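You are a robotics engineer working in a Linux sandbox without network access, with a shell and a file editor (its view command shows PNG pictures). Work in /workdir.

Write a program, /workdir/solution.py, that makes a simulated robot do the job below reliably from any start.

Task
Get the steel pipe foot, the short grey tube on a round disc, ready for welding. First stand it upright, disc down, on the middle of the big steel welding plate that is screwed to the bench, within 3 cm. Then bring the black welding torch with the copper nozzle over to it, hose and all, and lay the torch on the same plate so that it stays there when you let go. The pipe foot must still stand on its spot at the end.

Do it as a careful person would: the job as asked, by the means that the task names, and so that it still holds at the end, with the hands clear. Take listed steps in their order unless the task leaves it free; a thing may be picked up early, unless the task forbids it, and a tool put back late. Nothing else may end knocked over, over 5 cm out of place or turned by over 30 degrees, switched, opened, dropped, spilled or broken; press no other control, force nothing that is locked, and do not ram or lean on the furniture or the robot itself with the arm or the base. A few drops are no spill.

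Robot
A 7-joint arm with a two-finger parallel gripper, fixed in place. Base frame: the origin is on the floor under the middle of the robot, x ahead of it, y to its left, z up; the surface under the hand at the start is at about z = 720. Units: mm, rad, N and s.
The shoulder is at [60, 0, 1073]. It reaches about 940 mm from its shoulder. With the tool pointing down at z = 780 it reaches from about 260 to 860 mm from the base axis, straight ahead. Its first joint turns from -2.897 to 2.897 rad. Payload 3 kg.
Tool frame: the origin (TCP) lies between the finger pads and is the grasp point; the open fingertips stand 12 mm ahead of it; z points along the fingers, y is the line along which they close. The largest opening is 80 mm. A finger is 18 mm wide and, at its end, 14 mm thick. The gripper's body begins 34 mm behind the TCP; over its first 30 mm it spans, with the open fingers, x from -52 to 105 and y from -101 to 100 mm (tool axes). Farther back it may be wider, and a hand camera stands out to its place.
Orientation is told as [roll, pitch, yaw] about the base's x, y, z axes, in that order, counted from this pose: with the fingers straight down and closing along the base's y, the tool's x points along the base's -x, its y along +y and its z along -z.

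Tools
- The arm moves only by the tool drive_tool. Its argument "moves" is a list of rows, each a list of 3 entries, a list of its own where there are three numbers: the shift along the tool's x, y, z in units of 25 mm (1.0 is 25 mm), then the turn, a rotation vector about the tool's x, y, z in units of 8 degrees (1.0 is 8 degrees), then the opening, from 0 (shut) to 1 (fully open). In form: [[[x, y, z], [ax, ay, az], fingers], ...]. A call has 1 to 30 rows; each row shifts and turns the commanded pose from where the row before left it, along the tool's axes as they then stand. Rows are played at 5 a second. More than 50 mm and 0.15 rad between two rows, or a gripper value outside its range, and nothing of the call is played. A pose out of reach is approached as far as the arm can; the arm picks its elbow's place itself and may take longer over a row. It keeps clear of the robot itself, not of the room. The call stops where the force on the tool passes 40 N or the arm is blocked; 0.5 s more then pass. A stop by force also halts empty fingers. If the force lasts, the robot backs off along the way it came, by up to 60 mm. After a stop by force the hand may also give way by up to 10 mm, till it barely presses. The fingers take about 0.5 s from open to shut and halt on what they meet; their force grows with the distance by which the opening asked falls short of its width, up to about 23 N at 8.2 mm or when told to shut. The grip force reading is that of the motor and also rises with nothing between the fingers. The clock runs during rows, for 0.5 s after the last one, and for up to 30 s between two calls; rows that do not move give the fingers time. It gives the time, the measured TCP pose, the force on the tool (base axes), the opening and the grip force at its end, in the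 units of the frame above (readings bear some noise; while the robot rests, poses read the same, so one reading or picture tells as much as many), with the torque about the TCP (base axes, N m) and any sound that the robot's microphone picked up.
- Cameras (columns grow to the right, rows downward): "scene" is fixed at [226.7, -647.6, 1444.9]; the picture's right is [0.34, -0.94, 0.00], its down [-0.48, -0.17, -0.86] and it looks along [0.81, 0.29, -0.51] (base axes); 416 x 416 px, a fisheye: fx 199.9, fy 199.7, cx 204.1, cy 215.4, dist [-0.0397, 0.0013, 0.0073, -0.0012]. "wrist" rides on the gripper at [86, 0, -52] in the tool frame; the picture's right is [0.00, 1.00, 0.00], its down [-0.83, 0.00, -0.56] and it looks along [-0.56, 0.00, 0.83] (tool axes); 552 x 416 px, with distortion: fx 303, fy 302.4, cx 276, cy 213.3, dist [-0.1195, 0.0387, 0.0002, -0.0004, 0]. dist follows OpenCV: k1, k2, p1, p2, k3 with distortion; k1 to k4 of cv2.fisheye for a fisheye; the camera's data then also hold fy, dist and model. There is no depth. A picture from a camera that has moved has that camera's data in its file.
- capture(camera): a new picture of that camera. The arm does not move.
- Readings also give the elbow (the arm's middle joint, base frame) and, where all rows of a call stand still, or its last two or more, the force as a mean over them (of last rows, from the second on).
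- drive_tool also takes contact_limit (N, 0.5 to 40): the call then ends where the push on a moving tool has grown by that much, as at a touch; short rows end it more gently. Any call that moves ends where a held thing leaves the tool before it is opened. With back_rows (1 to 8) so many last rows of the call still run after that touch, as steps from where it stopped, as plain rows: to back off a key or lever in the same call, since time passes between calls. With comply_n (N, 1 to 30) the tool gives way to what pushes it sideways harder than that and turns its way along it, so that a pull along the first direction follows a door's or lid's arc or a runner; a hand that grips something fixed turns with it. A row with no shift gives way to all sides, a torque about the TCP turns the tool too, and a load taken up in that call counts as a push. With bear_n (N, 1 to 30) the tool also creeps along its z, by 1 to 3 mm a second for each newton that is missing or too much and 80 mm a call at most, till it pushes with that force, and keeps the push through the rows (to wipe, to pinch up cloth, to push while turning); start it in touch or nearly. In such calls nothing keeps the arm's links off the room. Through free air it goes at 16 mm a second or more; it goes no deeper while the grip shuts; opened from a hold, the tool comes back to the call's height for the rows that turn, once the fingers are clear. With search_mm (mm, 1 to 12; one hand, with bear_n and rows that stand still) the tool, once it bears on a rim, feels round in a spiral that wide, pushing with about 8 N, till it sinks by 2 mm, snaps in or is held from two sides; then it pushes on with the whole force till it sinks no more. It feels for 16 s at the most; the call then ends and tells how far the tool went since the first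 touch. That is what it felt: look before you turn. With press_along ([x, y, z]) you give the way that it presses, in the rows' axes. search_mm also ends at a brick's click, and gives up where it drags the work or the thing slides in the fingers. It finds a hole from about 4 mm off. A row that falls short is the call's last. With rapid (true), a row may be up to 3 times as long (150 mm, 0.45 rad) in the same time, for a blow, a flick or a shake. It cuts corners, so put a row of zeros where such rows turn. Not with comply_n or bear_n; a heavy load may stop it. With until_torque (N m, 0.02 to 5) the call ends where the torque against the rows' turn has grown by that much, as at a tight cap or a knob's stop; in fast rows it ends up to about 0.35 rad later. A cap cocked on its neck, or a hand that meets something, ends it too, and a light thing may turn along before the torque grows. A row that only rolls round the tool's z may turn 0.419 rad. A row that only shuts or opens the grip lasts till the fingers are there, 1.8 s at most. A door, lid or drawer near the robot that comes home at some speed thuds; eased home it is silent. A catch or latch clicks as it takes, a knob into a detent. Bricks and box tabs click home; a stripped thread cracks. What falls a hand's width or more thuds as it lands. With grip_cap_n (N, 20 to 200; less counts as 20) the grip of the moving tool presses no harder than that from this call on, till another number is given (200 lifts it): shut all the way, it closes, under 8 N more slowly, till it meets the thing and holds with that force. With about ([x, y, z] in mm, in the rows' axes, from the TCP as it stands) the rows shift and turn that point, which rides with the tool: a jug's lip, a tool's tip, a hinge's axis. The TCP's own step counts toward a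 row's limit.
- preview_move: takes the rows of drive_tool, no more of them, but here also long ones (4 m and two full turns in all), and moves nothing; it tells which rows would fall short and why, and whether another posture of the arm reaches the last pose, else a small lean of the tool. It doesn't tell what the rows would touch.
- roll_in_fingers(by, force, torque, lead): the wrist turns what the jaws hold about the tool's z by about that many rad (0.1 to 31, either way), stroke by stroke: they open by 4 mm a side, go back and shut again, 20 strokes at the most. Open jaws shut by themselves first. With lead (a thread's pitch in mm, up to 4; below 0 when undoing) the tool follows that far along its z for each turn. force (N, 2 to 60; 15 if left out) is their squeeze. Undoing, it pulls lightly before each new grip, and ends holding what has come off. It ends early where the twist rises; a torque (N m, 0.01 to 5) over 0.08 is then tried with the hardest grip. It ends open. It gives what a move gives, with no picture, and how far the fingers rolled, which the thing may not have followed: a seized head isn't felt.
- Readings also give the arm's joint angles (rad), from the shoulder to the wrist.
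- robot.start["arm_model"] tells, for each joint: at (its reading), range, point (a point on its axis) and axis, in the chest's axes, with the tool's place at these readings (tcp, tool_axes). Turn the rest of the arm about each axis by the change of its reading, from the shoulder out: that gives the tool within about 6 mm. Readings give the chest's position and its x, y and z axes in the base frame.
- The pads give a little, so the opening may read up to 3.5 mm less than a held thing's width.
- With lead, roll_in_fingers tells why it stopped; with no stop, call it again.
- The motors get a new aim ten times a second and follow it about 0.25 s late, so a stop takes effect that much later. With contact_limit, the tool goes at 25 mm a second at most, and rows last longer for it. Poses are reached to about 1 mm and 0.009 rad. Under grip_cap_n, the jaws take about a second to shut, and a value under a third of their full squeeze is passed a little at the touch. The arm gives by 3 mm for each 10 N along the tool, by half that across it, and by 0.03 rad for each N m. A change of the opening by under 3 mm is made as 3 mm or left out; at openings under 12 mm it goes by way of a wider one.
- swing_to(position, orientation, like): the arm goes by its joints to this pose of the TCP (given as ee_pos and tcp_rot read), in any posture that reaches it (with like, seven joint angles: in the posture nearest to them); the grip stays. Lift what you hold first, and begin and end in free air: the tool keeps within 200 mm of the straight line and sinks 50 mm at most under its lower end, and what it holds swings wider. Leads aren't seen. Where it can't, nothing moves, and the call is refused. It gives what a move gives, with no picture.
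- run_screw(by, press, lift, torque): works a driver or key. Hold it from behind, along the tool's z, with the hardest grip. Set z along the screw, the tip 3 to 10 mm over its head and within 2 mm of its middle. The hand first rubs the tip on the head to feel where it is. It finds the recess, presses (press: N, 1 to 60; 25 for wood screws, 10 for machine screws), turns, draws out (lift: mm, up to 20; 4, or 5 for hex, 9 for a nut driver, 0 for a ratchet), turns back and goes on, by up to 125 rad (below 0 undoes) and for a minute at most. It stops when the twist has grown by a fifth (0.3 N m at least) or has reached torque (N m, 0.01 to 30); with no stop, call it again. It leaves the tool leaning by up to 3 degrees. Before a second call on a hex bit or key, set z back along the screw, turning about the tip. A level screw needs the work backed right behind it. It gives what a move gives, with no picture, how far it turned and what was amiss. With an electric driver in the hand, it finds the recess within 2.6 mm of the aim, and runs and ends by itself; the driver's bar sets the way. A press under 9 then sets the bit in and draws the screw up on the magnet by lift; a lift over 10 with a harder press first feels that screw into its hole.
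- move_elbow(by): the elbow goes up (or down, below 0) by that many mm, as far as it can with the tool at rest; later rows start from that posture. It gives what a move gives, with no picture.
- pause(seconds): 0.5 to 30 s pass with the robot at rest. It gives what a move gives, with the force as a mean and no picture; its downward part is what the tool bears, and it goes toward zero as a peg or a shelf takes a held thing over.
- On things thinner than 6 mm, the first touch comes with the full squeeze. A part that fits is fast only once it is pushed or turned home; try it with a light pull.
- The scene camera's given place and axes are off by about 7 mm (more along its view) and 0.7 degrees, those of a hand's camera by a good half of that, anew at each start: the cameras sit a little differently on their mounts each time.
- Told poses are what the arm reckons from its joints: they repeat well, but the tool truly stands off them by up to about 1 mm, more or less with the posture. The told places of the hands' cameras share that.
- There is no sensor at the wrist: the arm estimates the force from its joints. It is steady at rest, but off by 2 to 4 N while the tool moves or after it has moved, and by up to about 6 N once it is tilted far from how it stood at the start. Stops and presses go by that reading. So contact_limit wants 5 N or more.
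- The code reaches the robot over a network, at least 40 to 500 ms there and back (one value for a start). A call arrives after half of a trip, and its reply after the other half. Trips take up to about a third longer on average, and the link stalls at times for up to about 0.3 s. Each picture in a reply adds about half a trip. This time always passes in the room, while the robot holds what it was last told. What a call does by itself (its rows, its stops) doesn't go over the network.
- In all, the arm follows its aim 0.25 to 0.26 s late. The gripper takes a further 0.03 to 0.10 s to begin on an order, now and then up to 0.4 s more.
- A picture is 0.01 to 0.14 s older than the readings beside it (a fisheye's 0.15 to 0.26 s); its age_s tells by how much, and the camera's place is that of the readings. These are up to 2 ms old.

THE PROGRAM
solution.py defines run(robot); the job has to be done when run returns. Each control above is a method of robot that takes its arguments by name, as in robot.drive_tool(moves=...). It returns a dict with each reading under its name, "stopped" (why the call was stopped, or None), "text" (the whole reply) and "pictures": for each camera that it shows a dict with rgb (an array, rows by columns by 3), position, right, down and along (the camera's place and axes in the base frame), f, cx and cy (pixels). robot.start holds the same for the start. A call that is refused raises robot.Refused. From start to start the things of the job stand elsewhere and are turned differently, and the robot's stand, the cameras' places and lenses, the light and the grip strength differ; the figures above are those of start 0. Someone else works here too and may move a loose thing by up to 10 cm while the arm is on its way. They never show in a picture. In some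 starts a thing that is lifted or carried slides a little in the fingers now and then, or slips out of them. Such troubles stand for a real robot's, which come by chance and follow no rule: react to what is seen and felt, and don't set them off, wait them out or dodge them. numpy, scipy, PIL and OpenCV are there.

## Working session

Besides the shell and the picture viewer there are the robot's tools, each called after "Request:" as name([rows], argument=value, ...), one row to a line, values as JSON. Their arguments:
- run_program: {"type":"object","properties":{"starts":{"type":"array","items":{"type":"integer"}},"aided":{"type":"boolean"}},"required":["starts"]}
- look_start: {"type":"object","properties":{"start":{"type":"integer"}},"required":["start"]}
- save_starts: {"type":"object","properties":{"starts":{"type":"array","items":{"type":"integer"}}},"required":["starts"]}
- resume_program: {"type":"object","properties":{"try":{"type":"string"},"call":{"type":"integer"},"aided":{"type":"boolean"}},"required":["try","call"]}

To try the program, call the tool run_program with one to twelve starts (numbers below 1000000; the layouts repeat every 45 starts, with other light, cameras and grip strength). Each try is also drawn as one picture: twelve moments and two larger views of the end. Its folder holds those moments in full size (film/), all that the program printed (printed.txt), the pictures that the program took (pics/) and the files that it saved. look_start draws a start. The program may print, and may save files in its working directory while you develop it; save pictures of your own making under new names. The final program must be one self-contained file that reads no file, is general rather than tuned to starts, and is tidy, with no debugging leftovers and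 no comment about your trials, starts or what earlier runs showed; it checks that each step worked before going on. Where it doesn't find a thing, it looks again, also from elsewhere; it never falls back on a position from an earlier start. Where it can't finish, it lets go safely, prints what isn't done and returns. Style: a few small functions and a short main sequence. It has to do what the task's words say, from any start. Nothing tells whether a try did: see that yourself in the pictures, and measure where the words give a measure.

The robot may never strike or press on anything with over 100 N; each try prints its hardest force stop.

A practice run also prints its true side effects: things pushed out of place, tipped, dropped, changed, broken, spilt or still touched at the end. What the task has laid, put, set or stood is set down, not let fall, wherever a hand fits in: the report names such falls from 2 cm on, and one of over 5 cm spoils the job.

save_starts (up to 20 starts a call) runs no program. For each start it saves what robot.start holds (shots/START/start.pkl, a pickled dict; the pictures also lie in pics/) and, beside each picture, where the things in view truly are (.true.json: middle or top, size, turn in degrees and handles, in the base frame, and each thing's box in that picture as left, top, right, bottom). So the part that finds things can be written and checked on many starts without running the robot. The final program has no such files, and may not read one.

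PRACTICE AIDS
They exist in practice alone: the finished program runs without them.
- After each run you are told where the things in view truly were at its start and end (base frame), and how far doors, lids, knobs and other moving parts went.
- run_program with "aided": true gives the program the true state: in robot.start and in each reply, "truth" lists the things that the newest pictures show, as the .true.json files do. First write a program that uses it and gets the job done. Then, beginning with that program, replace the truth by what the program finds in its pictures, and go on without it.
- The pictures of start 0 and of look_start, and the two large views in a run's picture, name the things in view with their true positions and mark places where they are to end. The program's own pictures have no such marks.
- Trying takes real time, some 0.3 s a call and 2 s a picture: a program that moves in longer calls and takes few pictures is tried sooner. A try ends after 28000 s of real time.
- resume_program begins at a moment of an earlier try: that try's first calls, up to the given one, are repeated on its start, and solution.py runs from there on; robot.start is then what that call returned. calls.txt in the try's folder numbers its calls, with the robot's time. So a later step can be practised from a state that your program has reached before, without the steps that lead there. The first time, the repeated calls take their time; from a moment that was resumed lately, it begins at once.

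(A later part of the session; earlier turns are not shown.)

```bash
cd /workdir/dev && cat p1_vision.py
```

```text
"""Stand the pipe foot on the middle of the welding plate, then lay the torch beside it.

Places in the horizontal plane are complex numbers (x + iy, mm); angles are in rad.
"""
from collections import namedtuple
from contextlib import suppress

import cv2
import numpy as np
from scipy.spatial.transform import Rotation

BENCH_Z, PLATE_Z = 720, 732
PLATE_HALF = 200 + 150j
SHOULDER = 60
TRAVEL_Z = 980
ATTEMPTS = 12

Find = namedtuple("Find", "score at turn roll", defaults=[0.0])


def unit(angle):
    return np.exp(1j * angle)


def wrap(angle, middle=0.0):
    return (angle - middle + np.pi) % (2 * np.pi) - np.pi + middle


def bearing(at):
    return np.angle(at - SHOULDER)


def best(finds):
    return max(finds, key=lambda find: find.score)


# ---------------------------------------------------------------- seeing

def lines(*ends, count=10):
    return np.concatenate([np.linspace(a, b, count) for a, b in ends])


def rings(*radii):
    return np.outer(radii, unit(np.arange(20) * np.pi / 10)).ravel()


def plate_outlines(*offsets):
    corners = [PLATE_HALF + d + 1j * d for d in offsets]
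    return lines(*[(s * c, k * c.conjugate()) for c in corners for s in (1, -1) for k in (1, -1)], count=7)


# A model lists (colour cue, height above the support, weight, points seen from above).
PLATE = [("grey", 12, 1, plate_outlines(-3, -12, -50)), ("beige", 6, 1, plate_outlines(4, 14))]
CLAMP = [("red", 46, 1, rings(4, 9)), ("red", 46, -1, rings(22))]
FOOT = [("grey", 4, 0.7, rings(15, 24, 31)), ("beige", 2, 0.7, rings(38, 46)),
        ("shade", 55, 1, rings(5, 11)), ("shade", 55, -1, rings(15.5, 20))]
FOOT_AFAR = [(cue, height, weight * (0.4 if cue == "shade" else 2), points) for cue, height, weight, points in FOOT]
# The torch's origin is its grip, behind the trigger; x points to the neck, y to the trigger's side.
TORCH = [("teal", 30, 1, lines((29 - 2j, 72 - 2j), (29 + 2j, 72 + 2j))),
         ("teal", 30, -1, lines((-25, 19), (25 - 14j, 75 - 14j), (83, 125), count=6)),
         ("red", 17, 0.7, lines((34 + 21j, 81 + 21j))),
         ("copper", 18, 0.7, lines((195 + 38j, 225 + 68j))),
         ("dark", 24, 0.7, lines((-31 - 13j, 89 - 13j), (-31 + 13j, 25 + 13j), (-75, -40))),
         ("dark", 20, -0.7, lines((-31 - 22j, 89 - 22j), (-65 + 22j, 25 + 22j), (-75 - 20j, -43 - 20j)))]


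def rolled(model, roll):
    """The torch's model as it looks once the hose has rolled it about its handle, nozzle up."""
    for cue, height, weight, points in model:
        section = (points.imag + 1j * (height - 15)) * unit(0 if cue == "dark" else roll)
        yield cue, 15 + section.imag.mean(), weight, points.real + 1j * section.real


def bench_colour(pictures):
    """The bench top is the largest bright surface in view; it sets the white balance."""
    pixels = np.concatenate([p["rgb"][:280].reshape(-1, 3) for p in pictures]).astype(float)
    light = pixels.sum(1)
    low, high = np.percentile(light, [75, 93])
    return np.median(pixels[(light >= low) & (light <= high)], axis=0)


def add_cues(picture, white):
    """Rate every pixel for each colour cue; the pixels of the open fingers count for nothing."""
    rgb = cv2.GaussianBlur(picture["rgb"].astype(np.float32), (0, 0), 0.8)
    r, g, b = np.moveaxis(np.log(rgb / white + 0.04), -1, 0)
    shade = -(r + g + b) / 3

    def ramp(value, low, high):
        return np.clip((value - low) / (high - low), 0, 1)

    grey = ramp(b - r, 0.03, 0.11)
    cues = dict(shade=shade, dark=ramp(shade, 0.3, 1.1), grey=grey, beige=1 - grey,
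                teal=ramp(np.minimum(g, b) - r, 0.12, 0.3), red=ramp(r - g, 0.25, 0.55),
                copper=ramp(r - b, 0.2, 0.45))
    rows, columns = np.indices(shade.shape)
    clear = (rows < 285) | (abs(columns - picture["cx"]) < 95)
    return {**picture, **{name: (cue * clear).astype(np.float32) for name, cue in cues.items()}}


def top_view(picture, cue, places, z):
    """The cue as it is seen at these places of the horizontal plane at height z."""
    points = np.stack([places.real, places.imag, np.full(places.shape, z)], -1) - picture["position"]
    x, y, depth = (points @ np.array(picture[axis]) for axis in ("right", "down", "along"))
    x, y = x / np.maximum(depth, 1), y / np.maximum(depth, 1)
    r2 = x * x + y * y
    bend = 1 + picture["dist"][0] * r2 + picture["dist"][1] * r2 * r2
    u = np.where((depth > 1) & (r2 < 2), picture["cx"] + picture["f"] * x * bend, -9)
    v = np.clip(picture["cy"] + picture["fy"] * y * bend, -9, 9999)
    return cv2.remap(picture[cue], u.astype(np.float32), v.astype(np.float32), cv2.INTER_LINEAR)


def match(picture, model, level, near, span, step, turns, roll):
    """The model's best place within span of near, and its best turn."""
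    model = list(rolled(model, roll))
    half = int(span / step)
    rim = int(max(abs(points).max() for *_, points in model) / step) + 1
    axis = step * np.arange(-half - rim, half + rim + 1)
    places = near + axis[:, None] + 1j * axis
    views = [top_view(picture, cue, places, level + height) * (weight / len(points))
             for cue, height, weight, points in model]
    finds = []
    for turn in turns:
        score = np.zeros((2 * half + 1,) * 2, np.float32)
        for view, (*_, points) in zip(views, model):
            for cell in np.round(points * unit(turn) / step) + rim + 1j * rim:
                score += view[int(cell.real):, int(cell.imag):][:len(score), :len(score)]
        i, j = np.unravel_index(score.argmax(), score.shape)
        finds.append(Find(float(score[i, j]), places[i + rim, j + rim], turn, roll))
    return best(finds)


def find(picture, model, level, near, span):
    """Search coarsely through all turns, then finely round the best."""
    is_round = model is not PLATE and model is not TORCH
    step = 10 if model is PLATE else 4 if span > 200 else 2.5
    rolls = np.radians([0, 55, 30, 85, -20] if model is TORCH else [0])
    turns = [0] if is_round else np.radians(range(0, 360, 5))
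    coarse = best(match(picture, model, level, near, span, step, turns, roll) for roll in rolls[:2])
    turns = [0] if is_round else coarse.turn + np.radians(np.arange(-7, 8))
    return best(match(picture, model, level, coarse.at, 4 * step, 1, turns, roll) for roll in rolls)
```

```bash
cd /workdir/dev && cat p2_motion.py; cat p3_dev.py; cat final; cat build
```

```text
# ---------------------------------------------------------------- moving

class Missed(Exception):
    """The thing is not in the fingers, or has left them."""


class Blocked(Missed):
    """The hand met something on its way down."""


def tool_axes(yaw, pitch, roll=0.0):
    return Rotation.from_euler("xyz", [roll, pitch, yaw]) * Rotation.from_euler("y", np.pi)


def wrist_yaw(yaw, at):
    """The same yaw, counted so that it lies within the wrist's range at that place."""
    return wrap(yaw, bearing(at) + np.pi / 4)


class Hand:
    def __init__(self, robot):
        self.robot, self.opening, self.idle_loads = robot, 1.0, []
        self.read(robot.start)

    def read(self, state):
        x, y, self.z = state["ee_pos"]
        self.roll, self.pitch, yaw = state["tcp_rot"]
        self.at = x + 1j * y
        self.yaw = wrist_yaw(yaw, self.at)
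        self.gap, self.stopped = state["finger_gap"], state.get("stopped")
        self.elbow_aside = abs(state["joint angles"][2]) > 0.7
        load = np.array([*state["ft_force"], state["torque"][2]])
        if self.opening == 1 and self.z > 830 and not self.stopped:
            self.idle_loads.append(load)
        fx, fy, fz, self.twist = load - np.median(self.idle_loads or [0], axis=0)
        self.pull, self.burden = fx + 1j * fy, -fz

    def move(self, at, z, yaw, pitch=0.0, roll=0.0, speed=200, **options):
        """Go straight to a pose; False if the move was stopped on the way."""
        start = np.array([self.at.real, self.at.imag, self.z, self.yaw, self.pitch, self.roll])
        change = np.array([at.real, at.imag, z, yaw, pitch, roll]) - start
        count = int(max(np.linalg.norm(change[:3]) * 5 / speed, abs(change[3:]).sum() / 0.12)) + 1
        axes = [tool_axes(*(start + change * k / count)[3:]) for k in range(count + 1)]
        rows = [[(a.inv().apply(change[:3]) / count / 25).tolist(),
                 ((a.inv() * b).as_rotvec(degrees=True) / 8).tolist(), self.opening]
                for a, b in zip(axes, axes[1:])]
        for first in range(0, count, 30):
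            self.read(self.robot.drive_tool(moves=rows[first:first + 30], **options))
            if self.stopped:
                return False
        return True

    def move_z(self, z, **options):
        return self.move(self.at, z, self.yaw, self.pitch, self.roll, **options)

    def travel(self, at, z, yaw, pitch):
        """Cross the bench high up, by the joints, so that the arm arrives with its elbow on top."""
        if self.z < TRAVEL_Z - 10:
            self.move_z(TRAVEL_Z)
        posture = [float(bearing(at)), 0.4, 0, 1.8, 0, 0.9, float(bearing(at) - yaw)]
        try:
            self.read(self.robot.swing_to(position=[at.real, at.imag, z], orientation=[0, pitch, wrap(yaw)], like=posture))
        except self.robot.Refused as e:
            log("laid", "refused", str(e)[:150])
            self.move(at, z, yaw, pitch)

    def set_fingers(self, *openings):
        self.opening = openings[-1]
        self.read(self.robot.drive_tool(moves=[[[0, 0, 0], [0, 0, 0], opening] for opening in openings]))

    def check_hold(self):
        if self.gap < 10:
            raise Missed

    def grip(self, at, z, *angles):
        self.move(at, z, *angles, speed=14, contact_limit=12)
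        if self.z > z + 14:
            raise Blocked
        self.set_fingers(0.0)

    def set_down(self, z):
        """Lower the held thing till it bears; where it meets something early, press on gently."""
        for _ in range(2):
            if self.z > z + 8:
                self.move_z(z - 16, speed=14, contact_limit=8)

    def let_go(self):
        """Open slowly, so that the thing settles between the fingers, and rise clear of it."""
        held = min(self.gap / 80 + 0.04, 1) if self.gap > 10 else 1
        self.set_fingers(*np.repeat(np.linspace(held, 1, 13 if held < 1 else 1), 2).tolist())
        self.move_z(max(self.z, 880), speed=120)
        if self.burden > 3.5:
            self.shed_hose()

    def shed_hose(self):
        """The hose hangs on the gripper's body: dip one side, or else the other, and draw it out from under."""
        at, across = self.at, 1j * unit(self.yaw)
        first = np.copysign(1, (self.pull / across).real)
        for side in (first, -first):
            log("laid", "shed", self.burden, side)
            self.move(at + 120 * side * across, 850, self.yaw, 0, 0.7 * side, contact_limit=12)
            if self.burden < 3:
                break
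        self.move_z(TRAVEL_Z)

    def hover(self, target, distance, tilt, yaw):
        """Bring the camera to this distance from a place on the bench, tilted from the vertical."""
        pitch = np.radians(26) - tilt
        lens = tool_axes(yaw, pitch).apply([86, 0, -52])
        at = target - distance * np.sin(tilt) * unit(yaw) - complex(*lens[:2])
        z = BENCH_Z + distance * np.cos(tilt) - lens[2]
        yaw = wrist_yaw(yaw, at)
        if abs(at - self.at) > 150 or abs(yaw - self.yaw) > 0.8 or self.elbow_aside:
            self.travel(at, max(z, TRAVEL_Z), yaw, pitch)
        if abs(at - self.at) + abs(z - self.z) + 100 * abs(yaw - self.yaw) + 100 * abs(pitch - self.pitch) > 8:
            self.move(at, z, yaw, pitch)


# ---------------------------------------------------------------- finding the things

class Bench:
    """What is known of the bench. Its own frame has the plate's middle as origin and y away from the robot."""

    def __init__(self, hand):
        self.hand, self.white, self.middle, self.axis = hand, None, None, 1
        self.overview, self.latest = [], None

    def local(self, at):
        return (at - self.middle) / self.axis

    def world(self, place):
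        return self.middle + place * self.axis

    def inset(self, at):
        """How far a place lies inside the plate's edges."""
        place = self.local(at)
        return np.minimum(PLATE_HALF.real - abs(place.real), PLATE_HALF.imag - abs(place.imag))

    def near_machines(self, at):
        """Whether a place lies at the back of the bench, beside the plate, where the machines stand."""
        return self.local(at).imag > -110 and self.inset(at) < -30

    def level(self, at):
        return PLATE_Z if self.inset(at) > 0 else BENCH_Z

    def picture(self):
        raw = self.hand.robot.capture(camera="wrist")["pictures"]["wrist"]
        return raw if self.white is None else add_cues(raw, self.white)

    def survey(self, bearings=(50, 10, -30), radius=570):
        """Take overlapping pictures of everything within reach."""
        shots = []
        for angle in np.radians(bearings):
            self.hand.hover(SHOULDER + radius * unit(angle), 600, np.radians(25), angle)
            shots.append((self.picture(), SHOULDER + radius * unit(angle)))
        if self.white is None:
            self.white = bench_colour([picture for picture, _ in shots])
        self.overview = [(add_cues(picture, self.white), middle) for picture, middle in shots]

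    def candidates(self, model, fresh):
        """Likely places of a thing, best first, from one survey after another."""
        for bearings, radius in (((50, 10, -30), 570), ((-30, 15, 60), 430), ((70, 30, -10, -50), 680)):
            if fresh or not self.overview:
                self.survey(bearings, radius)
            finds = [find(picture, model, BENCH_Z, middle, 420) for picture, middle in self.overview]
            finds = [f for f in finds if 200 < abs(f.at - SHOULDER) < 920]
            yield from sorted(finds, key=lambda f: -f.score)[:2]
            fresh = True

    def find_plate(self):
        for guess in self.candidates(PLATE, False):
            self.hand.hover(guess.at, 450, np.radians(22), bearing(guess.at))
            picture = self.picture()
            plate = find(picture, PLATE, BENCH_Z, guess.at, 120)
            log("plate", plate)
            if plate.score > 1.5:
                self.middle, self.axis = plate.at, unit(plate.turn)
                if self.local(SHOULDER).imag > 0:
                    self.axis = -self.axis
                clamp = find(picture, CLAMP, PLATE_Z, plate.at, 190)
                self.clamp = clamp.at if clamp.score > 0.4 else 0
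                log("clamp", clamp, self.local(clamp.at))
                return True
        return False

    def glance(self, model, near, span=130):
        """Find the foot or the torch near a place from where the camera is now."""
        picture = self.latest = self.picture()
        seen = find(picture, model, self.level(near), near, span)
        if self.level(seen.at) != self.level(near):
            seen = find(picture, model, self.level(seen.at), seen.at, 30)
        log("glance", "torch" if model is TORCH else "foot", seen)
        return seen if seen.score > 1.55 else None

    def rise(self, model, seen):
        """How far above its support the thing lies, if a close look shows it where it was seen before."""
        picture = self.picture()
        for rise in (0, 12, 24, 36) if model is TORCH else (0,):
            again = find(picture, model, self.level(seen.at) + rise, seen.at, 40)
            log("glance", "torch" if model is TORCH else "foot", rise, again)
            if again.score > 1.55 and abs(again.at - seen.at) < 16 and abs(wrap(again.turn - seen.turn)) < 0.2:
                return rise
        raise Missed

    def inspect(self, model, guess):
        """Look closely, following the thing until it lies where the camera is aimed."""
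        for _ in range(3):
            if model is TORCH:
                target = guess.at + 60 * unit(guess.turn) - 50 * unit(bearing(guess.at))
                self.hand.hover(target, 330, np.radians(8), torch_yaw(guess))
            else:
                self.hand.hover(guess.at, 260, np.radians(26), bearing(guess.at))
            seen = self.glance(model, guess.at, 190)
            if seen is None or (abs(seen.at - guess.at) < 40 and abs(wrap(seen.turn - guess.turn)) < 0.6):
                return seen
            guess = seen
        return seen

    def locate(self, model, guess):
        """Look where the thing is thought to be; failing that, search the whole bench."""
        seen = guess and self.inspect(model, guess)
        if not seen:
            for hint in self.candidates(FOOT_AFAR if model is FOOT else model, fresh=guess is not None):
                seen = self.inspect(model, hint)
                if seen:
                    break
        return seen


def pick(hand, bench, model, seen, grip_pose):
    """Close in on a thing, make sure that it is still there, and grip it."""
    at, z, *angles = grip_pose
    x, y, down = tool_axes(*angles).apply([0, 0, 1])
    slant = (x + 1j * y) / down
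    hand.move(at + 150 * slant, z + 150, *angles)
    if not hand.move(at + 55 * slant, z + 55, *angles, contact_limit=14):
        raise Blocked
    rise = bench.rise(model, seen)
    hand.grip(at + rise * slant, z + rise, *angles)
    if not 25 < hand.gap < 54:
        raise Missed


# ---------------------------------------------------------------- the pipe foot

def stand_foot(hand, bench, guess):
    """Carry the foot to the plate's middle. The hand leans outward, for reach."""
    spot, lean = bench.world(-6 - 6j), np.radians(-18)
    for _ in range(ATTEMPTS):
        foot = bench.locate(FOOT, guess)
        if not foot:
            return None
        if abs(foot.at - spot) < 14:
            bench.foot = foot.at
            return foot
        guess = foot
        with suppress(Missed):
            pick(hand, bench, FOOT, foot, (foot.at, bench.level(foot.at) + 31, bearing(foot.at), lean))
            if hand.move_z(800, speed=100):
                hand.move(spot, 800, bearing(spot), lean, speed=120)
            guess = foot._replace(at=hand.at)
            hand.check_hold()
            hand.set_down(PLATE_Z + 31)
        hand.let_go()
    return None


# ---------------------------------------------------------------- the torch

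# Discs (place, radius) in the torch's frame: its outline with the first stretch of hose, and the open hand.
TORCH_DISCS = ([(x, 23) for x in range(-15, 90, 20)] + [(45 + 17j, 9), (80 + 17j, 9), (110, 10), (135, 7)]
               + [(162 + k * (1 + 1j), 11) for k in range(0, 80, 18)] + [(-45, 12), (-70, 6), (-95, -4), (-125, -16)])
HAND_DISCS = [(47j, 12), (-47j, 12)] + [(1j * y, 8) for y in range(-75, 76, 25)]
NOZZLE_TIP = 237 + 72j
CARRY_Z, SWING_Z = 830, 1000
TAUT = 13


def torch_yaw(torch):
    """Of the two ways round that the hand can grip the torch, the one that leaves the wrist most room."""
    middle = bearing(torch.at) + np.pi / 4
    return middle + wrap(2 * (torch.turn - middle)) / 2


def torch_grip(bench, torch):
    """The grip pose: leaning outward for reach, and away from the machines behind the torch."""
    yaw = torch_yaw(torch)
    lean = np.radians(8) * unit(bearing(torch.at) - yaw)
    z = bench.level(torch.at) + 17
    if not bench.near_machines(torch.at):
        return torch.at, z, yaw, -lean.real, 0.0
    side = np.clip(2 * (bench.axis / unit(yaw)).real, -1, 1)
    return torch.at - 14j * side * unit(yaw), z + 6 * abs(side), yaw, -lean.real, side * np.radians(12)


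def cramped(bench, torch):
    """Whether the last picture shows a machine where the hand's body would come down beside the handle."""
    patch = np.arange(-30, 31, 10)[:, None] + 1j * np.arange(40, 81, 5)
    sides = [torch.at + side * patch * unit(torch.turn) for side in (1, -1)]
    cover = max(np.mean(top_view(bench.latest, "grey", side, BENCH_Z) * (bench.inset(side) < -10)) for side in sides)
    log("cover", cover)
    return cover > 0.33 and bench.near_machines(torch.at)


def torch_margin(bench, at, turn, *rolls):
    """How well the torch lies on the plate: the room that its middle and its handle have to spare."""
    places = [bench.local(at + place * unit(turn)) for place in (27, *(82 + 30j * np.cos(rolls)))]
    return np.min([[150 - abs(place.real), 130 - abs(place.imag)] for place in places], axis=(0, 1))


class Tow:
    """Carries the gripped torch and lets it turn the way its hose wants it."""

    def __init__(self, hand, bench, torch, home):
        self.hand, self.bench, self.home = hand, bench, home
        self.offset = hand.yaw - torch.turn
        self.pitch, self.spare = hand.pitch, 20
        self.side = np.sign(bench.local(home).real)

    @property
    def turn(self):
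        return self.hand.yaw - self.offset

    def homeward(self, vector):
        """A vector counted with x towards the torch's home and y towards the bench's back."""
        vector = vector / self.bench.axis
        return self.side * vector.real + 1j * vector.imag

    def hose_leaves(self, low, high):
        """Whether the hose leaves the torch between these angles, counted from homeward towards the bench's back."""
        return low < np.angle(self.homeward(-unit(self.turn))) < high

    def held_back(self):
        """Whether the hose pulls hard, or pulls and has no bend to give way with."""
        return self.homeward(self.hand.pull).real > (2.3 if self.hose_leaves(-0.55, 1.7) else 7)

    def crossing_height(self):
        """High, to lift the hose over what lies on the bench; but low where it could land on a machine."""
        return CARRY_Z if self.hose_leaves(0, 1.3) else SWING_Z - 30

    def step(self, at, z, give=0.8):
        hand = self.hand
        hand.move(at, z, hand.yaw + np.clip(give * hand.twist, -0.3, 0.3), self.pitch, speed=120)
        log("step", self.bench.local(hand.at), round(hand.z), "t", round(np.degrees(wrap(self.turn - np.angle(self.bench.axis) - np.pi))), "drag", self.homeward(hand.pull).real, "twist", hand.twist, "gap", hand.gap, quiet=True)
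        hand.check_hold()

    def go(self, aim, z):
        """Go in short steps to aim(), or as far as the hose allows."""
        for _ in range(20):
            way, rise = aim() - self.hand.at, z - self.hand.z
            against = -(self.hand.pull * unit(-np.angle(way))).real
            if against > TAUT and abs(way) > 10:
                break
            share = min(1, (60 if against < 8 else 25) / max(np.hypot(abs(way), rise), 1))
            self.step(self.hand.at + way * share, self.hand.z + rise * share)
            if share == 1 or self.hand.stopped:
                break

    def lane(self, x, y):
        """An aim x from the plate's middle towards the torch's home, with torch and hose in front of all else."""
        def aim():
            depth = max(self.homeward(place * unit(self.turn)).imag for place in (NOZZLE_TIP, 162, -220))
            return self.bench.world(x * self.side + 1j * min(y, -depth - 30))
        return aim

    def berth(self, nearby=False):
        """Where to lay the torch as it is turned now: well on the plate, clear of foot and clamp, towards home."""
        bench, along = self.bench, unit(self.turn)
        at = bench.world(self.side * np.arange(0, 181, 3)[:, None] + 1j * np.arange(-135, 0, 3)).ravel()
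        if nearby:
            at = at[np.argsort(abs(at - self.hand.at))[:200]]
        clearance = np.min([abs(at + place * along - obstacle) - radius - 29
                            for place, radius in TORCH_DISCS + HAND_DISCS for obstacle in (bench.foot, bench.clamp)], axis=0)
        margin = torch_margin(bench, at, self.turn, 0, 1.2)
        merit = (0.6 * np.minimum(clearance, 24) + 2 * np.minimum(clearance, 7)
                 + np.minimum(margin, self.spare) + 2 * np.minimum(margin, 10)
                 + np.minimum(bench.inset(at), 25) + 0.2 * np.minimum(bench.inset(at + NOZZLE_TIP * along), 0)
                 - 0.2 * abs(at - self.home) - 3 * np.maximum(abs(at - SHOULDER) - 795, 0))
        return at[merit.argmax()]

    def draw_slack(self):
        """Pull more hose along the bench's front than the berth needs."""
        for x, z in ((200, SWING_Z), (-100, SWING_Z), (-170, 780)):
            self.go(self.lane(x, -400), z)
        self.go(self.lane(40, -180), self.crossing_height())
        self.spare = 13

    def bring(self, slid):
        """Bring the torch over its berth, in line with its hose, so that the hose does not sweep the bench."""
        self.hand.move_z(790, speed=60)
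        self.hand.check_hold()
        x = self.homeward(self.hand.at - self.bench.middle).real
        y = np.clip(self.bench.local(self.hand.at - 250 * unit(self.turn)).imag, -380, -130)
        for x, z in ((x - 20, 790), (x - 20, SWING_Z), (min(x, 200), SWING_Z)):
            self.go(self.lane(x, y), z)
        log("easy", not (slid or self.held_back()), self.homeward(self.hand.pull).real, round(np.degrees(wrap(self.turn - np.angle(self.bench.axis) - np.pi))))
        if slid or self.held_back():
            self.draw_slack()
        self.go(self.berth, self.crossing_height())
        self.go(self.berth, CARRY_Z)

    def settle(self):
        """Sink onto the berth. Giving way less and less averages out the errors of the twist readings."""
        hand = self.hand
        for give in (0.8, 0.7, 0.5):
            self.step(hand.at, CARRY_Z - 10 * give, give)
            self.go(self.berth, CARRY_Z)
        for z in (800, 775, 760):
            self.step(self.berth(nearby=True), z, 0.3)
        hand.set_down(PLATE_Z + 17)
        for _ in range(3):
            log("laid", self.bench.local(self.hand.at), self.hand.z, "t", round(np.degrees(wrap(self.turn - np.angle(self.bench.axis) - np.pi))), self.homeward(self.hand.pull).real, self.hand.twist, self.hand.gap)
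            if hand.z < PLATE_Z + 26 or not self.hose_leaves(0, 1.75):
                break
            self.step(hand.at + (7 * self.side - 9j) * self.bench.axis, hand.z + 10, 0)  # ease the hose off the clamp
            hand.set_down(PLATE_Z + 17)


def pull_out(hand, bench, torch, by_nozzle):
    """Draw a torch whose handle can't be reached towards the bench's front, by its nozzle or its tail."""
    place, bend = (203 + 42j, np.pi / 4) if by_nozzle else (-95, 0)
    hold = Find(0, torch.at + place * unit(torch.turn), torch.turn + bend)
    yaw = torch_yaw(hold)
    lean = np.radians(np.interp(abs(hold.at - SHOULDER), [740, 820], [0, 14])) * unit(bearing(hold.at) - yaw)
    angles = yaw, -lean.real, lean.imag
    hand.move(hold.at, TRAVEL_Z, *angles)
    hand.move(hold.at, 880, *angles)
    hand.grip(hold.at, bench.level(hold.at) + 19, *angles)
    hand.move(hold.at - 120j * bench.axis, hand.z, *angles, contact_limit=15)
    log("laid", "pulled", bench.local(hand.at), hand.gap)


def lay_torch(hand, bench):
    guess = home = laid = None
    tries, pulls, blocked = 0, 0, False
    for _ in range(ATTEMPTS):
        guess = torch = bench.locate(TORCH, guess)
        if not torch:
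            return False
        margin = torch_margin(bench, torch.at, torch.turn, torch.roll)
        log("margin", margin)
        if margin > np.clip(12 - 10 * tries, -25, 2):
            hand.robot.pause(seconds=3)
            later = bench.glance(TORCH, torch.at)
            if later and abs(later.at - torch.at) < 4:
                return True
            continue
        home = home or torch.at
        slid = laid is not None and abs(torch.at - laid) > 15
        try:
            if cramped(bench, torch) or blocked:
                blocked, pulls = False, pulls + 1
                pull_out(hand, bench, torch, pulls % 2)
            else:
                pick(hand, bench, TORCH, torch, torch_grip(bench, torch))
                tow = Tow(hand, bench, torch, home)
                try:
                    tow.bring(slid)
                    tow.settle()
                finally:
                    guess = Find(0, hand.at, tow.turn)
                tries, laid = tries + 1, hand.at
        except Missed as trouble:
            blocked = isinstance(trouble, Blocked) and bench.near_machines(torch.at)
            log("slipped", type(trouble).__name__, bench.local(hand.at), hand.z)
        hand.let_go()
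    return False


def run(robot):
    hand = Hand(robot)
    bench = Bench(hand)
    if not bench.find_plate():
        print("Not done: the welding plate was not found; foot and torch are untouched.")
        return
    foot = stand_foot(hand, bench, None)
    if not foot:
        print("Not done: the pipe foot is not on the plate's middle, and the torch was not brought.")
    elif not lay_torch(hand, bench):
        print("Not done: the torch does not lie on the plate.")
    elif not stand_foot(hand, bench, foot):
        print("Not done: the pipe foot has left the plate's middle.")
    hand.move_z(max(hand.z, TRAVEL_Z))


# ---- dev hooks
import sys; sys.path.insert(0,'/workdir/dev')
from hooks import log, wrap_run
run = wrap_run(run, globals())
#!/bin/bash
cd /workdir/dev; cat p1_vision.py p2_motion.py | grep -v '^ *log(' | sed 's/except self.robot.Refused as e:/except self.robot.Refused:/;s/except Missed as trouble:/except Missed as trouble:/' > ../solution.py; python3 -c "import ast;ast.parse(open('/workdir/solution.py').read())"; grep -c 'log(' ../solution.py; wc -l ../solution.py
#!/bin/bash
cd /workdir/dev; cat p1_vision.py p2_motion.py p3_dev.py > ../solution.py; python3 -c "import ast;ast.parse(open('/workdir/solution.py').read())"
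```

```bash
cd /workdir/dev && ./lg 193 | head -150
```

```text
0s  start [85,468,1052] [0,0,0] F [0.0,0.0,0.0] M [0.0,0.0,0.0] g 80 q 1.2,-0.2,0.3,2.4,0.1,1.0,1.5  el 1399   | T [768,272,735] 146 0 F [332,333,747] 0
3s  swing_to [318,307,1210] [0,1,50] F [-0.1,1.5,-0.4] M [-0.21,-0.03,-0.14] g 80 q 0.8,-0.5,0.0,2.2,0.0,1.4,-0  el 1391   | T [768,272,735] 146 0 F [332,333,747] 0
5s  swing_to [456,69,1210] [0,1,10] F [0.1,1.1,0.3] M [-0.13,-0.03,-0.18] g 80 q 0.2,-0.5,0.0,2.2,0.0,1.4,-0  el 1391   | T [768,272,735] 146 0 F [332,333,747] 0
7s  swing_to [408,-202,1210] [0,1,-30] F [0.4,1.4,-0.5] M [-0.17,0.09,-0.1] g 80 q -0.5,-0.5,-0.0,2.2,-0.0,1.4,0  el 1391   | T [768,272,735] 146 0 F [332,333,747] 0
10s  swing_to [472,628,1080] [0,4,57] F [0.8,-0.2,0.8] M [0.07,-0.03,0.0] g 80 q 1.0,0.8,0.0,0.8,-0.0,1.6,0  el 1223   | T [768,272,735] 146 0 F [332,333,747] 0
RESULT plate s1.82 err(-0,1)-0
RESULT clamp s0.96 (151,81)
15s  swing_to [315,312,980] [0,0,51] F [0.7,0.4,0.0] M [-0.07,0.15,0.08] g 80 q 0.8,-0.3,0.1,2.7,0.1,0.8,-0  el 1399   | T [768,272,735] 146 0 F [332,333,747] 0
16s   [316,312,902] [0,0,51] F [0.2,0.8,0.3] M [-0.14,-0.02,-0.05] g 80 q 0.7,-0.1,0.2,2.7,0.0,0.5,-0  el 1396   | T [768,272,735] 146 0 F [332,333,747] 0
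RESULT glance foot s3.29 err(0,1)
17s   [302,297,901] [0,-18,51] F [1.0,0.8,-0.2] M [-0.11,0.19,0.09] g 80 q 0.8,-0.2,0.1,3.0,0.1,0.0,-0.1  el 1399   | T [768,272,735] 146 0 F [332,333,747] 0
22s   [320,319,806] [0,-18,51] F [1.1,0.0,-0.9] M [-0.06,0.05,-0.08] g 80 q 0.8,0.3,0.1,2.8,0.2,-0.3,-0.1  el 1355   | T [768,272,735] 146 0 F [332,333,747] 0
RESULT glance foot 0 s3.03 err(0,1)
26s   [333,335,751] [0,-18,51] F [0.2,-0.3,0.7] M [-0.19,0.04,0.0] g 80 q 0.8,0.5,0.1,2.7,0.1,-0.4,-0.1  el 1308   | T [768,272,735] 146 0 F [332,333,747] 0
28s   [333,335,751] [0,-18,51] F [0.3,0.1,0.5] M [-0.21,0.03,-0.07] g 33 q 0.8,0.5,0.1,2.7,0.1,-0.4,-0.1  el 1309   | T [768,272,735] 146 0 F [332,333,748] 0
29s   [333,335,799] [0,-18,51] F [0.3,1.2,-3.6] M [-0.15,-0.11,0.1] g 33 q 0.8,0.3,0.1,2.8,0.2,-0.2,-0.1  el 1347   | T [768,272,735] 146 0 F [332,333,796] 0
33s   [469,621,801] [0,-18,56] F [0.6,-0.3,-1.3] M [-0.07,0.09,0.09] g 33.9 q 1.1,0.9,-0.1,1.6,0.1,0.4,-0.1  el 1219 row 15:  passed its limit at 40 N (the  | T [768,272,735] 146 0 F [469,618,759] 0
34s   [469,621,802] [0,-18,56] F [0.4,-0.6,1.4] M [-0.23,0.0,-0.14] g 0 q 1.1,0.8,-0.1,1.6,0.1,0.4,-0.1  el 1219 row 3:  felt | T [768,272,735] 146 0 F [465,623,759] 0
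36s   [468,621,801] [0,-18,56] F [0.6,-0.1,2.5] M [-0.16,0.22,0.13] g 0 q 1.1,0.8,-0.1,1.6,0.1,0.4,-0.1  el 1220 row 4:  felt | T [768,272,735] 146 0 F [465,623,759] 0
37s   [468,621,800] [0,-18,56] F [1.2,0.5,-0.8] M [-0.23,0.17,-0.08] g 79.7 q 1.1,0.9,-0.1,1.6,0.1,0.4,-0.1  el 1219   | T [768,272,735] 146 0 F [470,620,759] 0
38s   [469,620,880] [0,-18,56] F [0.3,0.5,-2.1] M [-0.02,-0.1,0.11] g 79.7 q 1.1,0.7,-0.1,1.7,0.1,0.5,-0  el 1263   | T [768,272,735] 146 0 F [470,620,759] 0
40s   [453,597,903] [0,0,57] F [0.8,0.5,0.0] M [0.07,0.22,0.01] g 79.7 q 1.0,0.7,-0.1,1.5,0.1,1.0,-0  el 1264   | T [768,272,735] 146 0 F [470,620,759] 0
RESULT glance foot s1.98 err(-0,-0)
41s   [444,580,913] [0,-18,56] F [0.4,0.9,-0.4] M [-0.05,0.09,-0.09] g 79.7 q 1.1,0.5,-0.1,1.9,0.1,0.4,-0  el 1308   | T [768,272,735] 146 0 F [470,620,759] 0
46s   [459,605,818] [0,-18,56] F [1.2,0.9,0.3] M [-0.07,-0.17,0.08] g 79.7 q 1.0,0.8,-0.0,1.7,0.1,0.3,-0  el 1243   | T [768,272,735] 146 0 F [470,620,759] 0
RESULT glance foot 0 s1.53 err(1,1)
47s   [459,605,818] [0,-18,56] F [1.2,0.9,0.3] M [-0.09,-0.16,0.07] g 79.7 q 1.0,0.8,-0.0,1.7,0.1,0.3,-0  el 1243   | T [768,272,735] 146 0 F [470,620,759] 0
48s   [459,606,879] [0,-18,56] F [1.2,0.6,-1.5] M [-0.01,0.05,-0.05] g 79.7 q 1.1,0.6,-0.1,1.7,0.1,0.4,-0.1  el 1275   | T [768,272,735] 146 0 F [470,620,759] 0
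49s   [455,596,902] [0,0,56] F [0.6,1.5,0.5] M [-0.07,0.04,-0.12] g 79.7 q 1.1,0.7,-0.1,1.5,0.1,1.0,-0  el 1263   | T [768,272,735] 146 0 F [470,620,759] 0
RESULT glance foot s2.03 err(-1,-0)
50s   [442,580,913] [0,-18,56] F [0.3,2.1,-1.3] M [-0.35,-0.08,-0.07] g 79.7 q 1.1,0.5,-0.1,1.9,0.1,0.4,-0.1  el 1309   | T [768,272,735] 146 0 F [470,620,759] 0
55s   [459,604,818] [0,-18,57] F [0.9,-0.1,0.1] M [-0.14,0.02,-0.08] g 79.7 q 1.0,0.8,-0.0,1.7,0.1,0.3,-0.1  el 1244   | T [768,272,735] 146 0 F [470,620,759] 0
RESULT glance foot 0 s1.55 err(1,2)
60s   [469,619,762] [0,-18,57] F [0.9,0.6,-0.7] M [-0.21,0.11,-0.08] g 79.7 q 1.0,0.9,-0.0,1.6,0.1,0.3,-0.1  el 1195   | T [768,272,735] 146 0 F [470,620,759] 0
61s   [469,620,762] [0,-18,57] F [0.6,0.7,-0.7] M [-0.23,-0.03,-0.02] g 32.6 q 1.0,0.9,-0.0,1.6,0.1,0.3,-0  el 1195   | T [768,272,735] 146 0 F [471,620,760] 0
62s   [469,619,800] [0,-18,57] F [1.4,0.3,-2.9] M [-0.04,0.09,0.05] g 32.6 q 1.0,0.8,-0.1,1.6,0.1,0.4,-0.1  el 1220   | T [768,272,735] 146 0 F [470,619,797] 0
64s   [499,682,800] [0,-18,57] F [0.5,0.7,0.3] M [-0.03,0.02,-0.03] g 0 q 1.0,1.1,-0.1,1.2,0.1,0.6,-0  el 1153 row 4: the held thing left the tool; the commanded pose is   | T [768,272,735] 146 0 F [474,627,759] 0
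65s   [499,682,800] [0,-18,57] F [0.9,0.6,0.2] M [-0.04,-0.07,0.09] g 79.7 q 1.0,1.1,-0.1,1.2,0.1,0.6,-0  el 1153   | T [768,272,735] 146 0 F [474,627,759] 0
66s   [498,682,879] [0,-18,57] F [1.4,-0.4,-1.7] M [0.09,0.28,-0.15] g 79.7 q 1.0,0.9,-0.1,1.3,0.1,0.7,-0  el 1200   | T [768,272,735] 146 0 F [474,627,759] 0
68s   [484,660,903] [0,0,57] F [0.3,0.5,0.6] M [0.04,-0.02,-0.03] g 79.7 q 1.0,1.0,-0.1,1.0,0.1,1.2,-0  el 1179   | T [768,272,735] 146 0 F [474,627,759] 0
RESULT glance foot s1.78 err(-0,-0)
69s   [458,603,902] [0,0,57] F [0.2,0.9,-0.7] M [-0.06,0.15,-0.19] g 79.7 q 1.0,0.7,-0.1,1.4,0.1,1.0,-0  el 1255   | T [768,272,735] 146 0 F [474,627,759] 0
RESULT glance foot s1.95 err(-0,0)
70s   [447,588,912] [0,-18,57] F [0.4,0.8,-1.4] M [-0.06,0.07,0.07] g 79.7 q 1.0,0.5,-0.1,1.9,0.1,0.4,-0  el 1303   | T [768,272,735] 146 0 F [474,627,759] 0
75s   [464,612,818] [0,-18,56] F [1.1,0.6,-0.7] M [-0.06,0.02,0.06] g 79.7 q 1.0,0.8,-0.1,1.7,0.1,0.4,-0.1  el 1237   | T [768,272,735] 146 0 F [474,627,759] 0
RESULT glance foot 0 s1.52 err(1,2)
76s   [464,612,818] [0,-18,56] F [1.1,0.7,-0.7] M [-0.07,0.02,0.05] g 79.7 q 1.0,0.8,-0.1,1.7,0.1,0.4,-0.1  el 1237   | T [768,272,735] 146 0 F [474,627,759] 0
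77s   [463,611,879] [0,-18,56] F [1.1,0.7,-1.1] M [-0.03,0.1,0.09] g 79.7 q 1.0,0.7,-0.1,1.7,0.1,0.5,-0.1  el 1270   | T [768,272,735] 146 0 F [474,627,759] 0
79s   [458,605,902] [0,0,57] F [0.5,0.1,-0.5] M [-0.01,-0.14,-0.02] g 79.7 q 1.0,0.7,-0.1,1.4,0.1,1.0,-0  el 1254   | T [768,272,735] 146 0 F [474,627,759] 0
RESULT glance foot s2.03 err(-0,-0)
80s   [448,586,913] [0,-18,56] F [0.3,0.9,-0.7] M [-0.17,-0.06,0.02] g 79.7 q 1.0,0.5,-0.1,1.9,0.1,0.4,-0  el 1304   | T [768,272,735] 146 0 F [474,627,759] 0
85s   [463,611,818] [0,-18,56] F [0.9,1.1,-0.3] M [-0.06,0.03,-0.18] g 79.7 q 1.0,0.8,-0.0,1.7,0.1,0.4,-0  el 1238   | T [768,272,735] 146 0 F [474,627,759] 0
RESULT glance foot 0 s1.52 err(1,1)
86s   [463,611,818] [0,-18,56] F [0.9,0.9,-0.3] M [-0.05,0.03,-0.16] g 79.7 q 1.0,0.8,-0.0,1.7,0.1,0.4,-0  el 1238   | T [768,272,735] 146 0 F [474,627,759] 0
87s   [462,611,879] [0,-18,57] F [0.6,0.4,-1.2] M [0.05,-0.11,-0.01] g 79.7 q 1.0,0.7,-0.1,1.7,0.1,0.4,-0.1  el 1271   | T [768,272,735] 146 0 F [474,627,759] 0
88s   [459,604,902] [0,0,56] F [0.5,1.3,-0.4] M [-0.23,-0.2,-0.02] g 79.7 q 1.0,0.7,-0.1,1.4,0.1,1.0,-0  el 1255   | T [768,272,735] 146 0 F [474,627,759] 0
RESULT glance foot s1.95 err(-1,-0)
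90s   [445,586,914] [0,-18,57] F [0.9,1.6,-1.3] M [-0.24,-0.03,-0.01] g 79.7 q 1.0,0.5,-0.1,1.9,0.1,0.4,-0  el 1305   | T [768,272,735] 146 0 F [474,627,759] 0
94s   [463,611,818] [0,-18,57] F [1.3,0.3,-0.7] M [-0.07,0.07,-0.03] g 79.7 q 1.0,0.8,-0.0,1.7,0.1,0.4,-0  el 1238   | T [768,272,735] 146 0 F [474,627,759] 0
RESULT glance foot 0 s1.52 err(1,2)
96s   [463,611,818] [0,-18,57] F [1.2,0.2,-0.9] M [-0.07,0.07,-0.03] g 79.7 q 1.0,0.8,-0.0,1.7,0.1,0.4,-0  el 1238   | T [768,272,735] 146 0 F [474,627,759] 0
97s   [463,611,879] [0,-18,57] F [0.9,0.9,-1.7] M [-0.16,-0.02,-0.08] g 79.7 q 1.0,0.7,-0.0,1.7,0.1,0.4,-0  el 1270   | T [768,272,735] 146 0 F [474,627,759] 0
98s   [457,603,902] [0,0,57] F [0.4,0.4,0.5] M [-0.12,-0.09,-0.25] g 79.7 q 1.0,0.7,-0.1,1.4,0.0,1.0,-0  el 1256   | T [768,272,735] 146 0 F [474,627,759] 0
RESULT glance foot s1.96 err(-0,-0)
99s   [448,586,914] [0,-18,56] F [1.0,0.7,-1.0] M [-0.05,-0.09,0.07] g 79.7 q 1.1,0.5,-0.1,1.9,0.1,0.4,-0.1  el 1304   | T [768,272,735] 146 0 F [474,627,759] 0
104s   [464,611,818] [0,-18,56] F [1.3,0.2,-0.3] M [0.06,0.04,-0.11] g 79.7 q 1.0,0.8,-0.1,1.7,0.1,0.4,-0  el 1238   | T [768,272,735] 146 0 F [474,627,759] 0
RESULT glance foot 0 s1.50 err(1,2)
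105s   [464,611,818] [0,-18,56] F [1.2,0.2,-0.4] M [0.07,0.05,-0.11] g 79.7 q 1.0,0.8,-0.1,1.7,0.1,0.4,-0  el 1238   | T [768,272,735] 146 0 F [474,627,759] 0
106s   [464,611,879] [0,-18,56] F [0.5,-0.1,-0.9] M [-0.12,0.02,0.08] g 79.7 q 1.0,0.7,-0.1,1.7,0.1,0.5,-0  el 1270   | T [768,272,735] 146 0 F [474,627,759] 0
107s   [459,602,902] [0,0,57] F [1.9,0.2,-0.9] M [-0.12,0.08,-0.07] g 79.7 q 1.0,0.7,-0.1,1.4,0.1,1.0,-0  el 1256   | T [768,272,735] 146 0 F [474,627,759] 0
RESULT glance foot s1.94 err(-0,0)
109s   [446,588,914] [0,-18,57] F [1.2,0.4,-0.6] M [-0.1,0.15,-0.02] g 79.7 q 1.0,0.5,-0.1,1.9,0.1,0.4,-0  el 1304   | T [768,272,735] 146 0 F [474,627,759] 0
113s   [464,612,818] [0,-18,57] F [0.5,0.7,0.7] M [-0.21,-0.02,-0.03] g 79.7 q 1.0,0.8,-0.1,1.7,0.1,0.4,-0.1  el 1237   | T [768,272,735] 146 0 F [474,627,759] 0
RESULT glance foot 0 s1.53 err(1,2)
114s   [464,612,818] [0,-18,57] F [0.6,0.9,1.0] M [-0.27,-0.02,-0.02] g 79.7 q 1.0,0.8,-0.1,1.7,0.1,0.4,-0.1  el 1237   | T [768,272,735] 146 0 F [474,627,759] 0
116s   [465,612,880] [0,-18,57] F [0.6,0.7,-1.3] M [-0.18,-0.05,-0.04] g 79.7 q 1.0,0.7,-0.1,1.7,0.1,0.5,-0  el 1270   | T [768,272,735] 146 0 F [474,627,759] 0
117s   [458,603,901] [0,0,56] F [0.4,1.3,-0.4] M [0.01,0.02,-0.02] g 79.7 q 1.0,0.7,-0.1,1.4,0.1,1.0,-0  el 1255   | T [768,272,735] 146 0 F [474,627,759] 0
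RESULT glance foot s1.97 err(-0,0)
118s   [447,587,913] [0,-18,57] F [1.7,1.0,-1.3] M [0.13,0.11,0.11] g 79.7 q 1.0,0.5,-0.1,1.9,0.1,0.4,-0  el 1304   | T [768,272,735] 146 0 F [474,627,759] 0
123s   [463,612,817] [0,-18,56] F [1.7,0.2,0.9] M [-0.2,0.35,0.07] g 79.7 q 1.0,0.8,-0.0,1.7,0.1,0.4,-0  el 1237   | T [768,272,735] 146 0 F [474,627,759] 0
RESULT glance foot 0 s1.51 err(1,2)
124s   [463,612,817] [0,-18,56] F [1.1,0.3,0.9] M [-0.1,0.2,-0.07] g 79.7 q 1.0,0.8,-0.0,1.7,0.1,0.4,-0  el 1237   | T [768,272,735] 146 0 F [474,627,759] 0
125s   [463,612,880] [0,-18,56] F [0.2,0.8,-1.8] M [-0.03,-0.07,-0.08] g 79.7 q 1.0,0.7,-0.1,1.7,0.1,0.5,-0  el 1270   | T [768,272,735] 146 0 F [474,627,759] 0
127s   [458,604,902] [0,0,57] F [0.1,0.6,0.0] M [-0.15,-0.05,-0.11] g 79.7 q 1.0,0.7,-0.1,1.4,0.1,1.0,-0  el 1255   | T [768,272,735] 146 0 F [474,627,759] 0
RESULT glance foot s1.99 err(-0,-0)
128s   [447,586,914] [0,-18,56] F [1.1,0.9,-0.4] M [-0.01,-0.05,0.02] g 79.7 q 1.0,0.5,-0.1,1.9,0.1,0.5,-0  el 1305   | T [768,272,735] 146 0 F [474,627,759] 0
133s   [464,610,817] [0,-18,57] F [0.8,0.8,0.3] M [-0.03,-0.06,0.0] g 79.7 q 1.0,0.8,-0.0,1.7,0.1,0.4,-0  el 1237   | T [768,272,735] 146 0 F [474,627,759] 0
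RESULT glance foot 0 s1.53 err(1,1)
134s   [464,610,818] [0,-18,57] F [0.9,0.9,0.3] M [-0.03,-0.05,0.0] g 79.7 q 1.0,0.8,-0.0,1.7,0.1,0.4,-0  el 1237   | T [768,272,735] 146 0 F [474,627,759] 0
135s   [464,611,880] [0,-18,57] F [0.3,0.4,-0.6] M [-0.06,-0.06,0.08] g 79.7 q 1.0,0.7,-0.0,1.7,0.1,0.5,-0  el 1270   | T [768,272,735] 146 0 F [474,627,759] 0
136s   [458,603,901] [0,0,57] F [-0.1,-0.3,-0.2] M [0.13,-0.16,-0.04] g 79.7 q 1.1,0.7,-0.1,1.4,0.1,1.0,-0  el 1255   | T [768,272,735] 146 0 F [474,627,759] 0
RESULT glance foot s1.98 err(-0,0)
138s   [447,588,913] [0,-18,56] F [1.7,0.8,-0.6] M [-0.16,0.15,-0.06] g 79.7 q 1.1,0.5,-0.1,1.8,0.1,0.5,-0.1  el 1303   | T [768,272,735] 146 0 F [474,627,759] 0
142s   [464,612,818] [0,-18,56] F [0.2,0.6,-0.6] M [0.07,-0.09,0.01] g 79.7 q 1.0,0.8,-0.1,1.7,0.1,0.4,-0  el 1237   | T [768,272,735] 146 0 F [474,627,759] 0
RESULT glance foot 0 s1.52 err(1,2)
143s   [464,612,819] [0,-18,56] F [0.3,0.7,-0.7] M [0.08,-0.08,0.01] g 79.7 q 1.0,0.8,-0.1,1.7,0.1,0.4,-0  el 1238   | T [768,272,735] 146 0 F [474,627,759] 0
144s   [464,612,880] [0,-18,56] F [0.7,0.4,-1.3] M [0.05,-0.12,-0.13] g 79.7 q 1.0,0.7,-0.1,1.7,0.1,0.5,-0  el 1270   | T [768,272,735] 146 0 F [474,627,759] 0
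146s   [458,604,902] [0,0,57] F [1.3,0.7,-1.4] M [0.04,0.15,-0.08] g 79.7 q 1.0,0.7,-0.1,1.4,0.0,1.0,-0  el 1256   | T [768,272,735] 146 0 F [474,627,759] 0
RESULT glance foot s1.93 err(-0,-0)
147s   [447,586,913] [0,-18,57] F [1.3,0.5,-1.3] M [-0.09,0.06,0.05] g 79.7 q 1.0,0.5,-0.1,1.9,0.1,0.4,-0  el 1304   | T [768,272,735] 146 0 F [474,627,759] 0
152s   [464,611,818] [0,-18,56] F [1.4,-0.3,1.3] M [-0.06,0.24,-0.02] g 79.7 q 1.0,0.8,-0.1,1.7,0.1,0.4,-0.1  el 1238   | T [768,272,735] 146 0 F [474,627,759] 0
RESULT glance foot 0 s1.52 err(1,1)
153s   [464,611,818] [0,-18,56] F [1.3,-0.4,1.3] M [-0.05,0.24,-0.01] g 79.7 q 1.0,0.8,-0.1,1.7,0.1,0.4,-0.1  el 1238   | T [768,272,735] 146 0 F [474,627,759] 0
154s   [464,611,880] [0,-18,56] F [0.5,-0.4,-1.7] M [0.03,-0.04,-0.11] g 79.7 q 1.0,0.7,-0.1,1.7,0.1,0.5,-0  el 1270   | T [768,272,735] 146 0 F [474,627,759] 0
155s   [464,610,979] [0,-18,56] F [0.6,0.3,-0.9] M [-0.29,-0.08,0.15] g 79.7 q 1.0,0.5,-0.1,1.7,0.0,0.6,-0  el 1309   | T [768,272,735] 146 0 F [474,627,759] 0
RESULT END [grip (454,-130) z720 t-169 tilt0 centre (524,-87) foot (22,-81) tilt0]
158s  pause [464,611,980] [0,-18,56] F [0.6,0.4,-0.6] M [-0.08,0.05,-0.13] g 79.7 q 1.0,0.5,-0.1,1.7,0.0,0.6,-0  el 1309   | T [768,272,735] 146 0 F [474,627,759] 0
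159s   [464,610,1050] [0,-18,56] F [0.7,1.2,-1.1] M [-0.21,-0.02,-0.03] g 79.7 q 1.0,0.4,-0.1,1.6,0.0,0.8,-0  el 1326   | T [768,272,735] 146 0 F [474,627,759] 0
161s  swing_to [577,31,1313] [0,-6,3] F [0.3,0.3,0.5] M [0.04,-0.1,0.0] g 79.7 q 0.1,-0.2,-0.0,1.6,0.0,1.5,-0  el 1398   | T [768,272,735] 146 0 F [474,627,759] 0
RESULT rag (2,2) 198x197 a5
```

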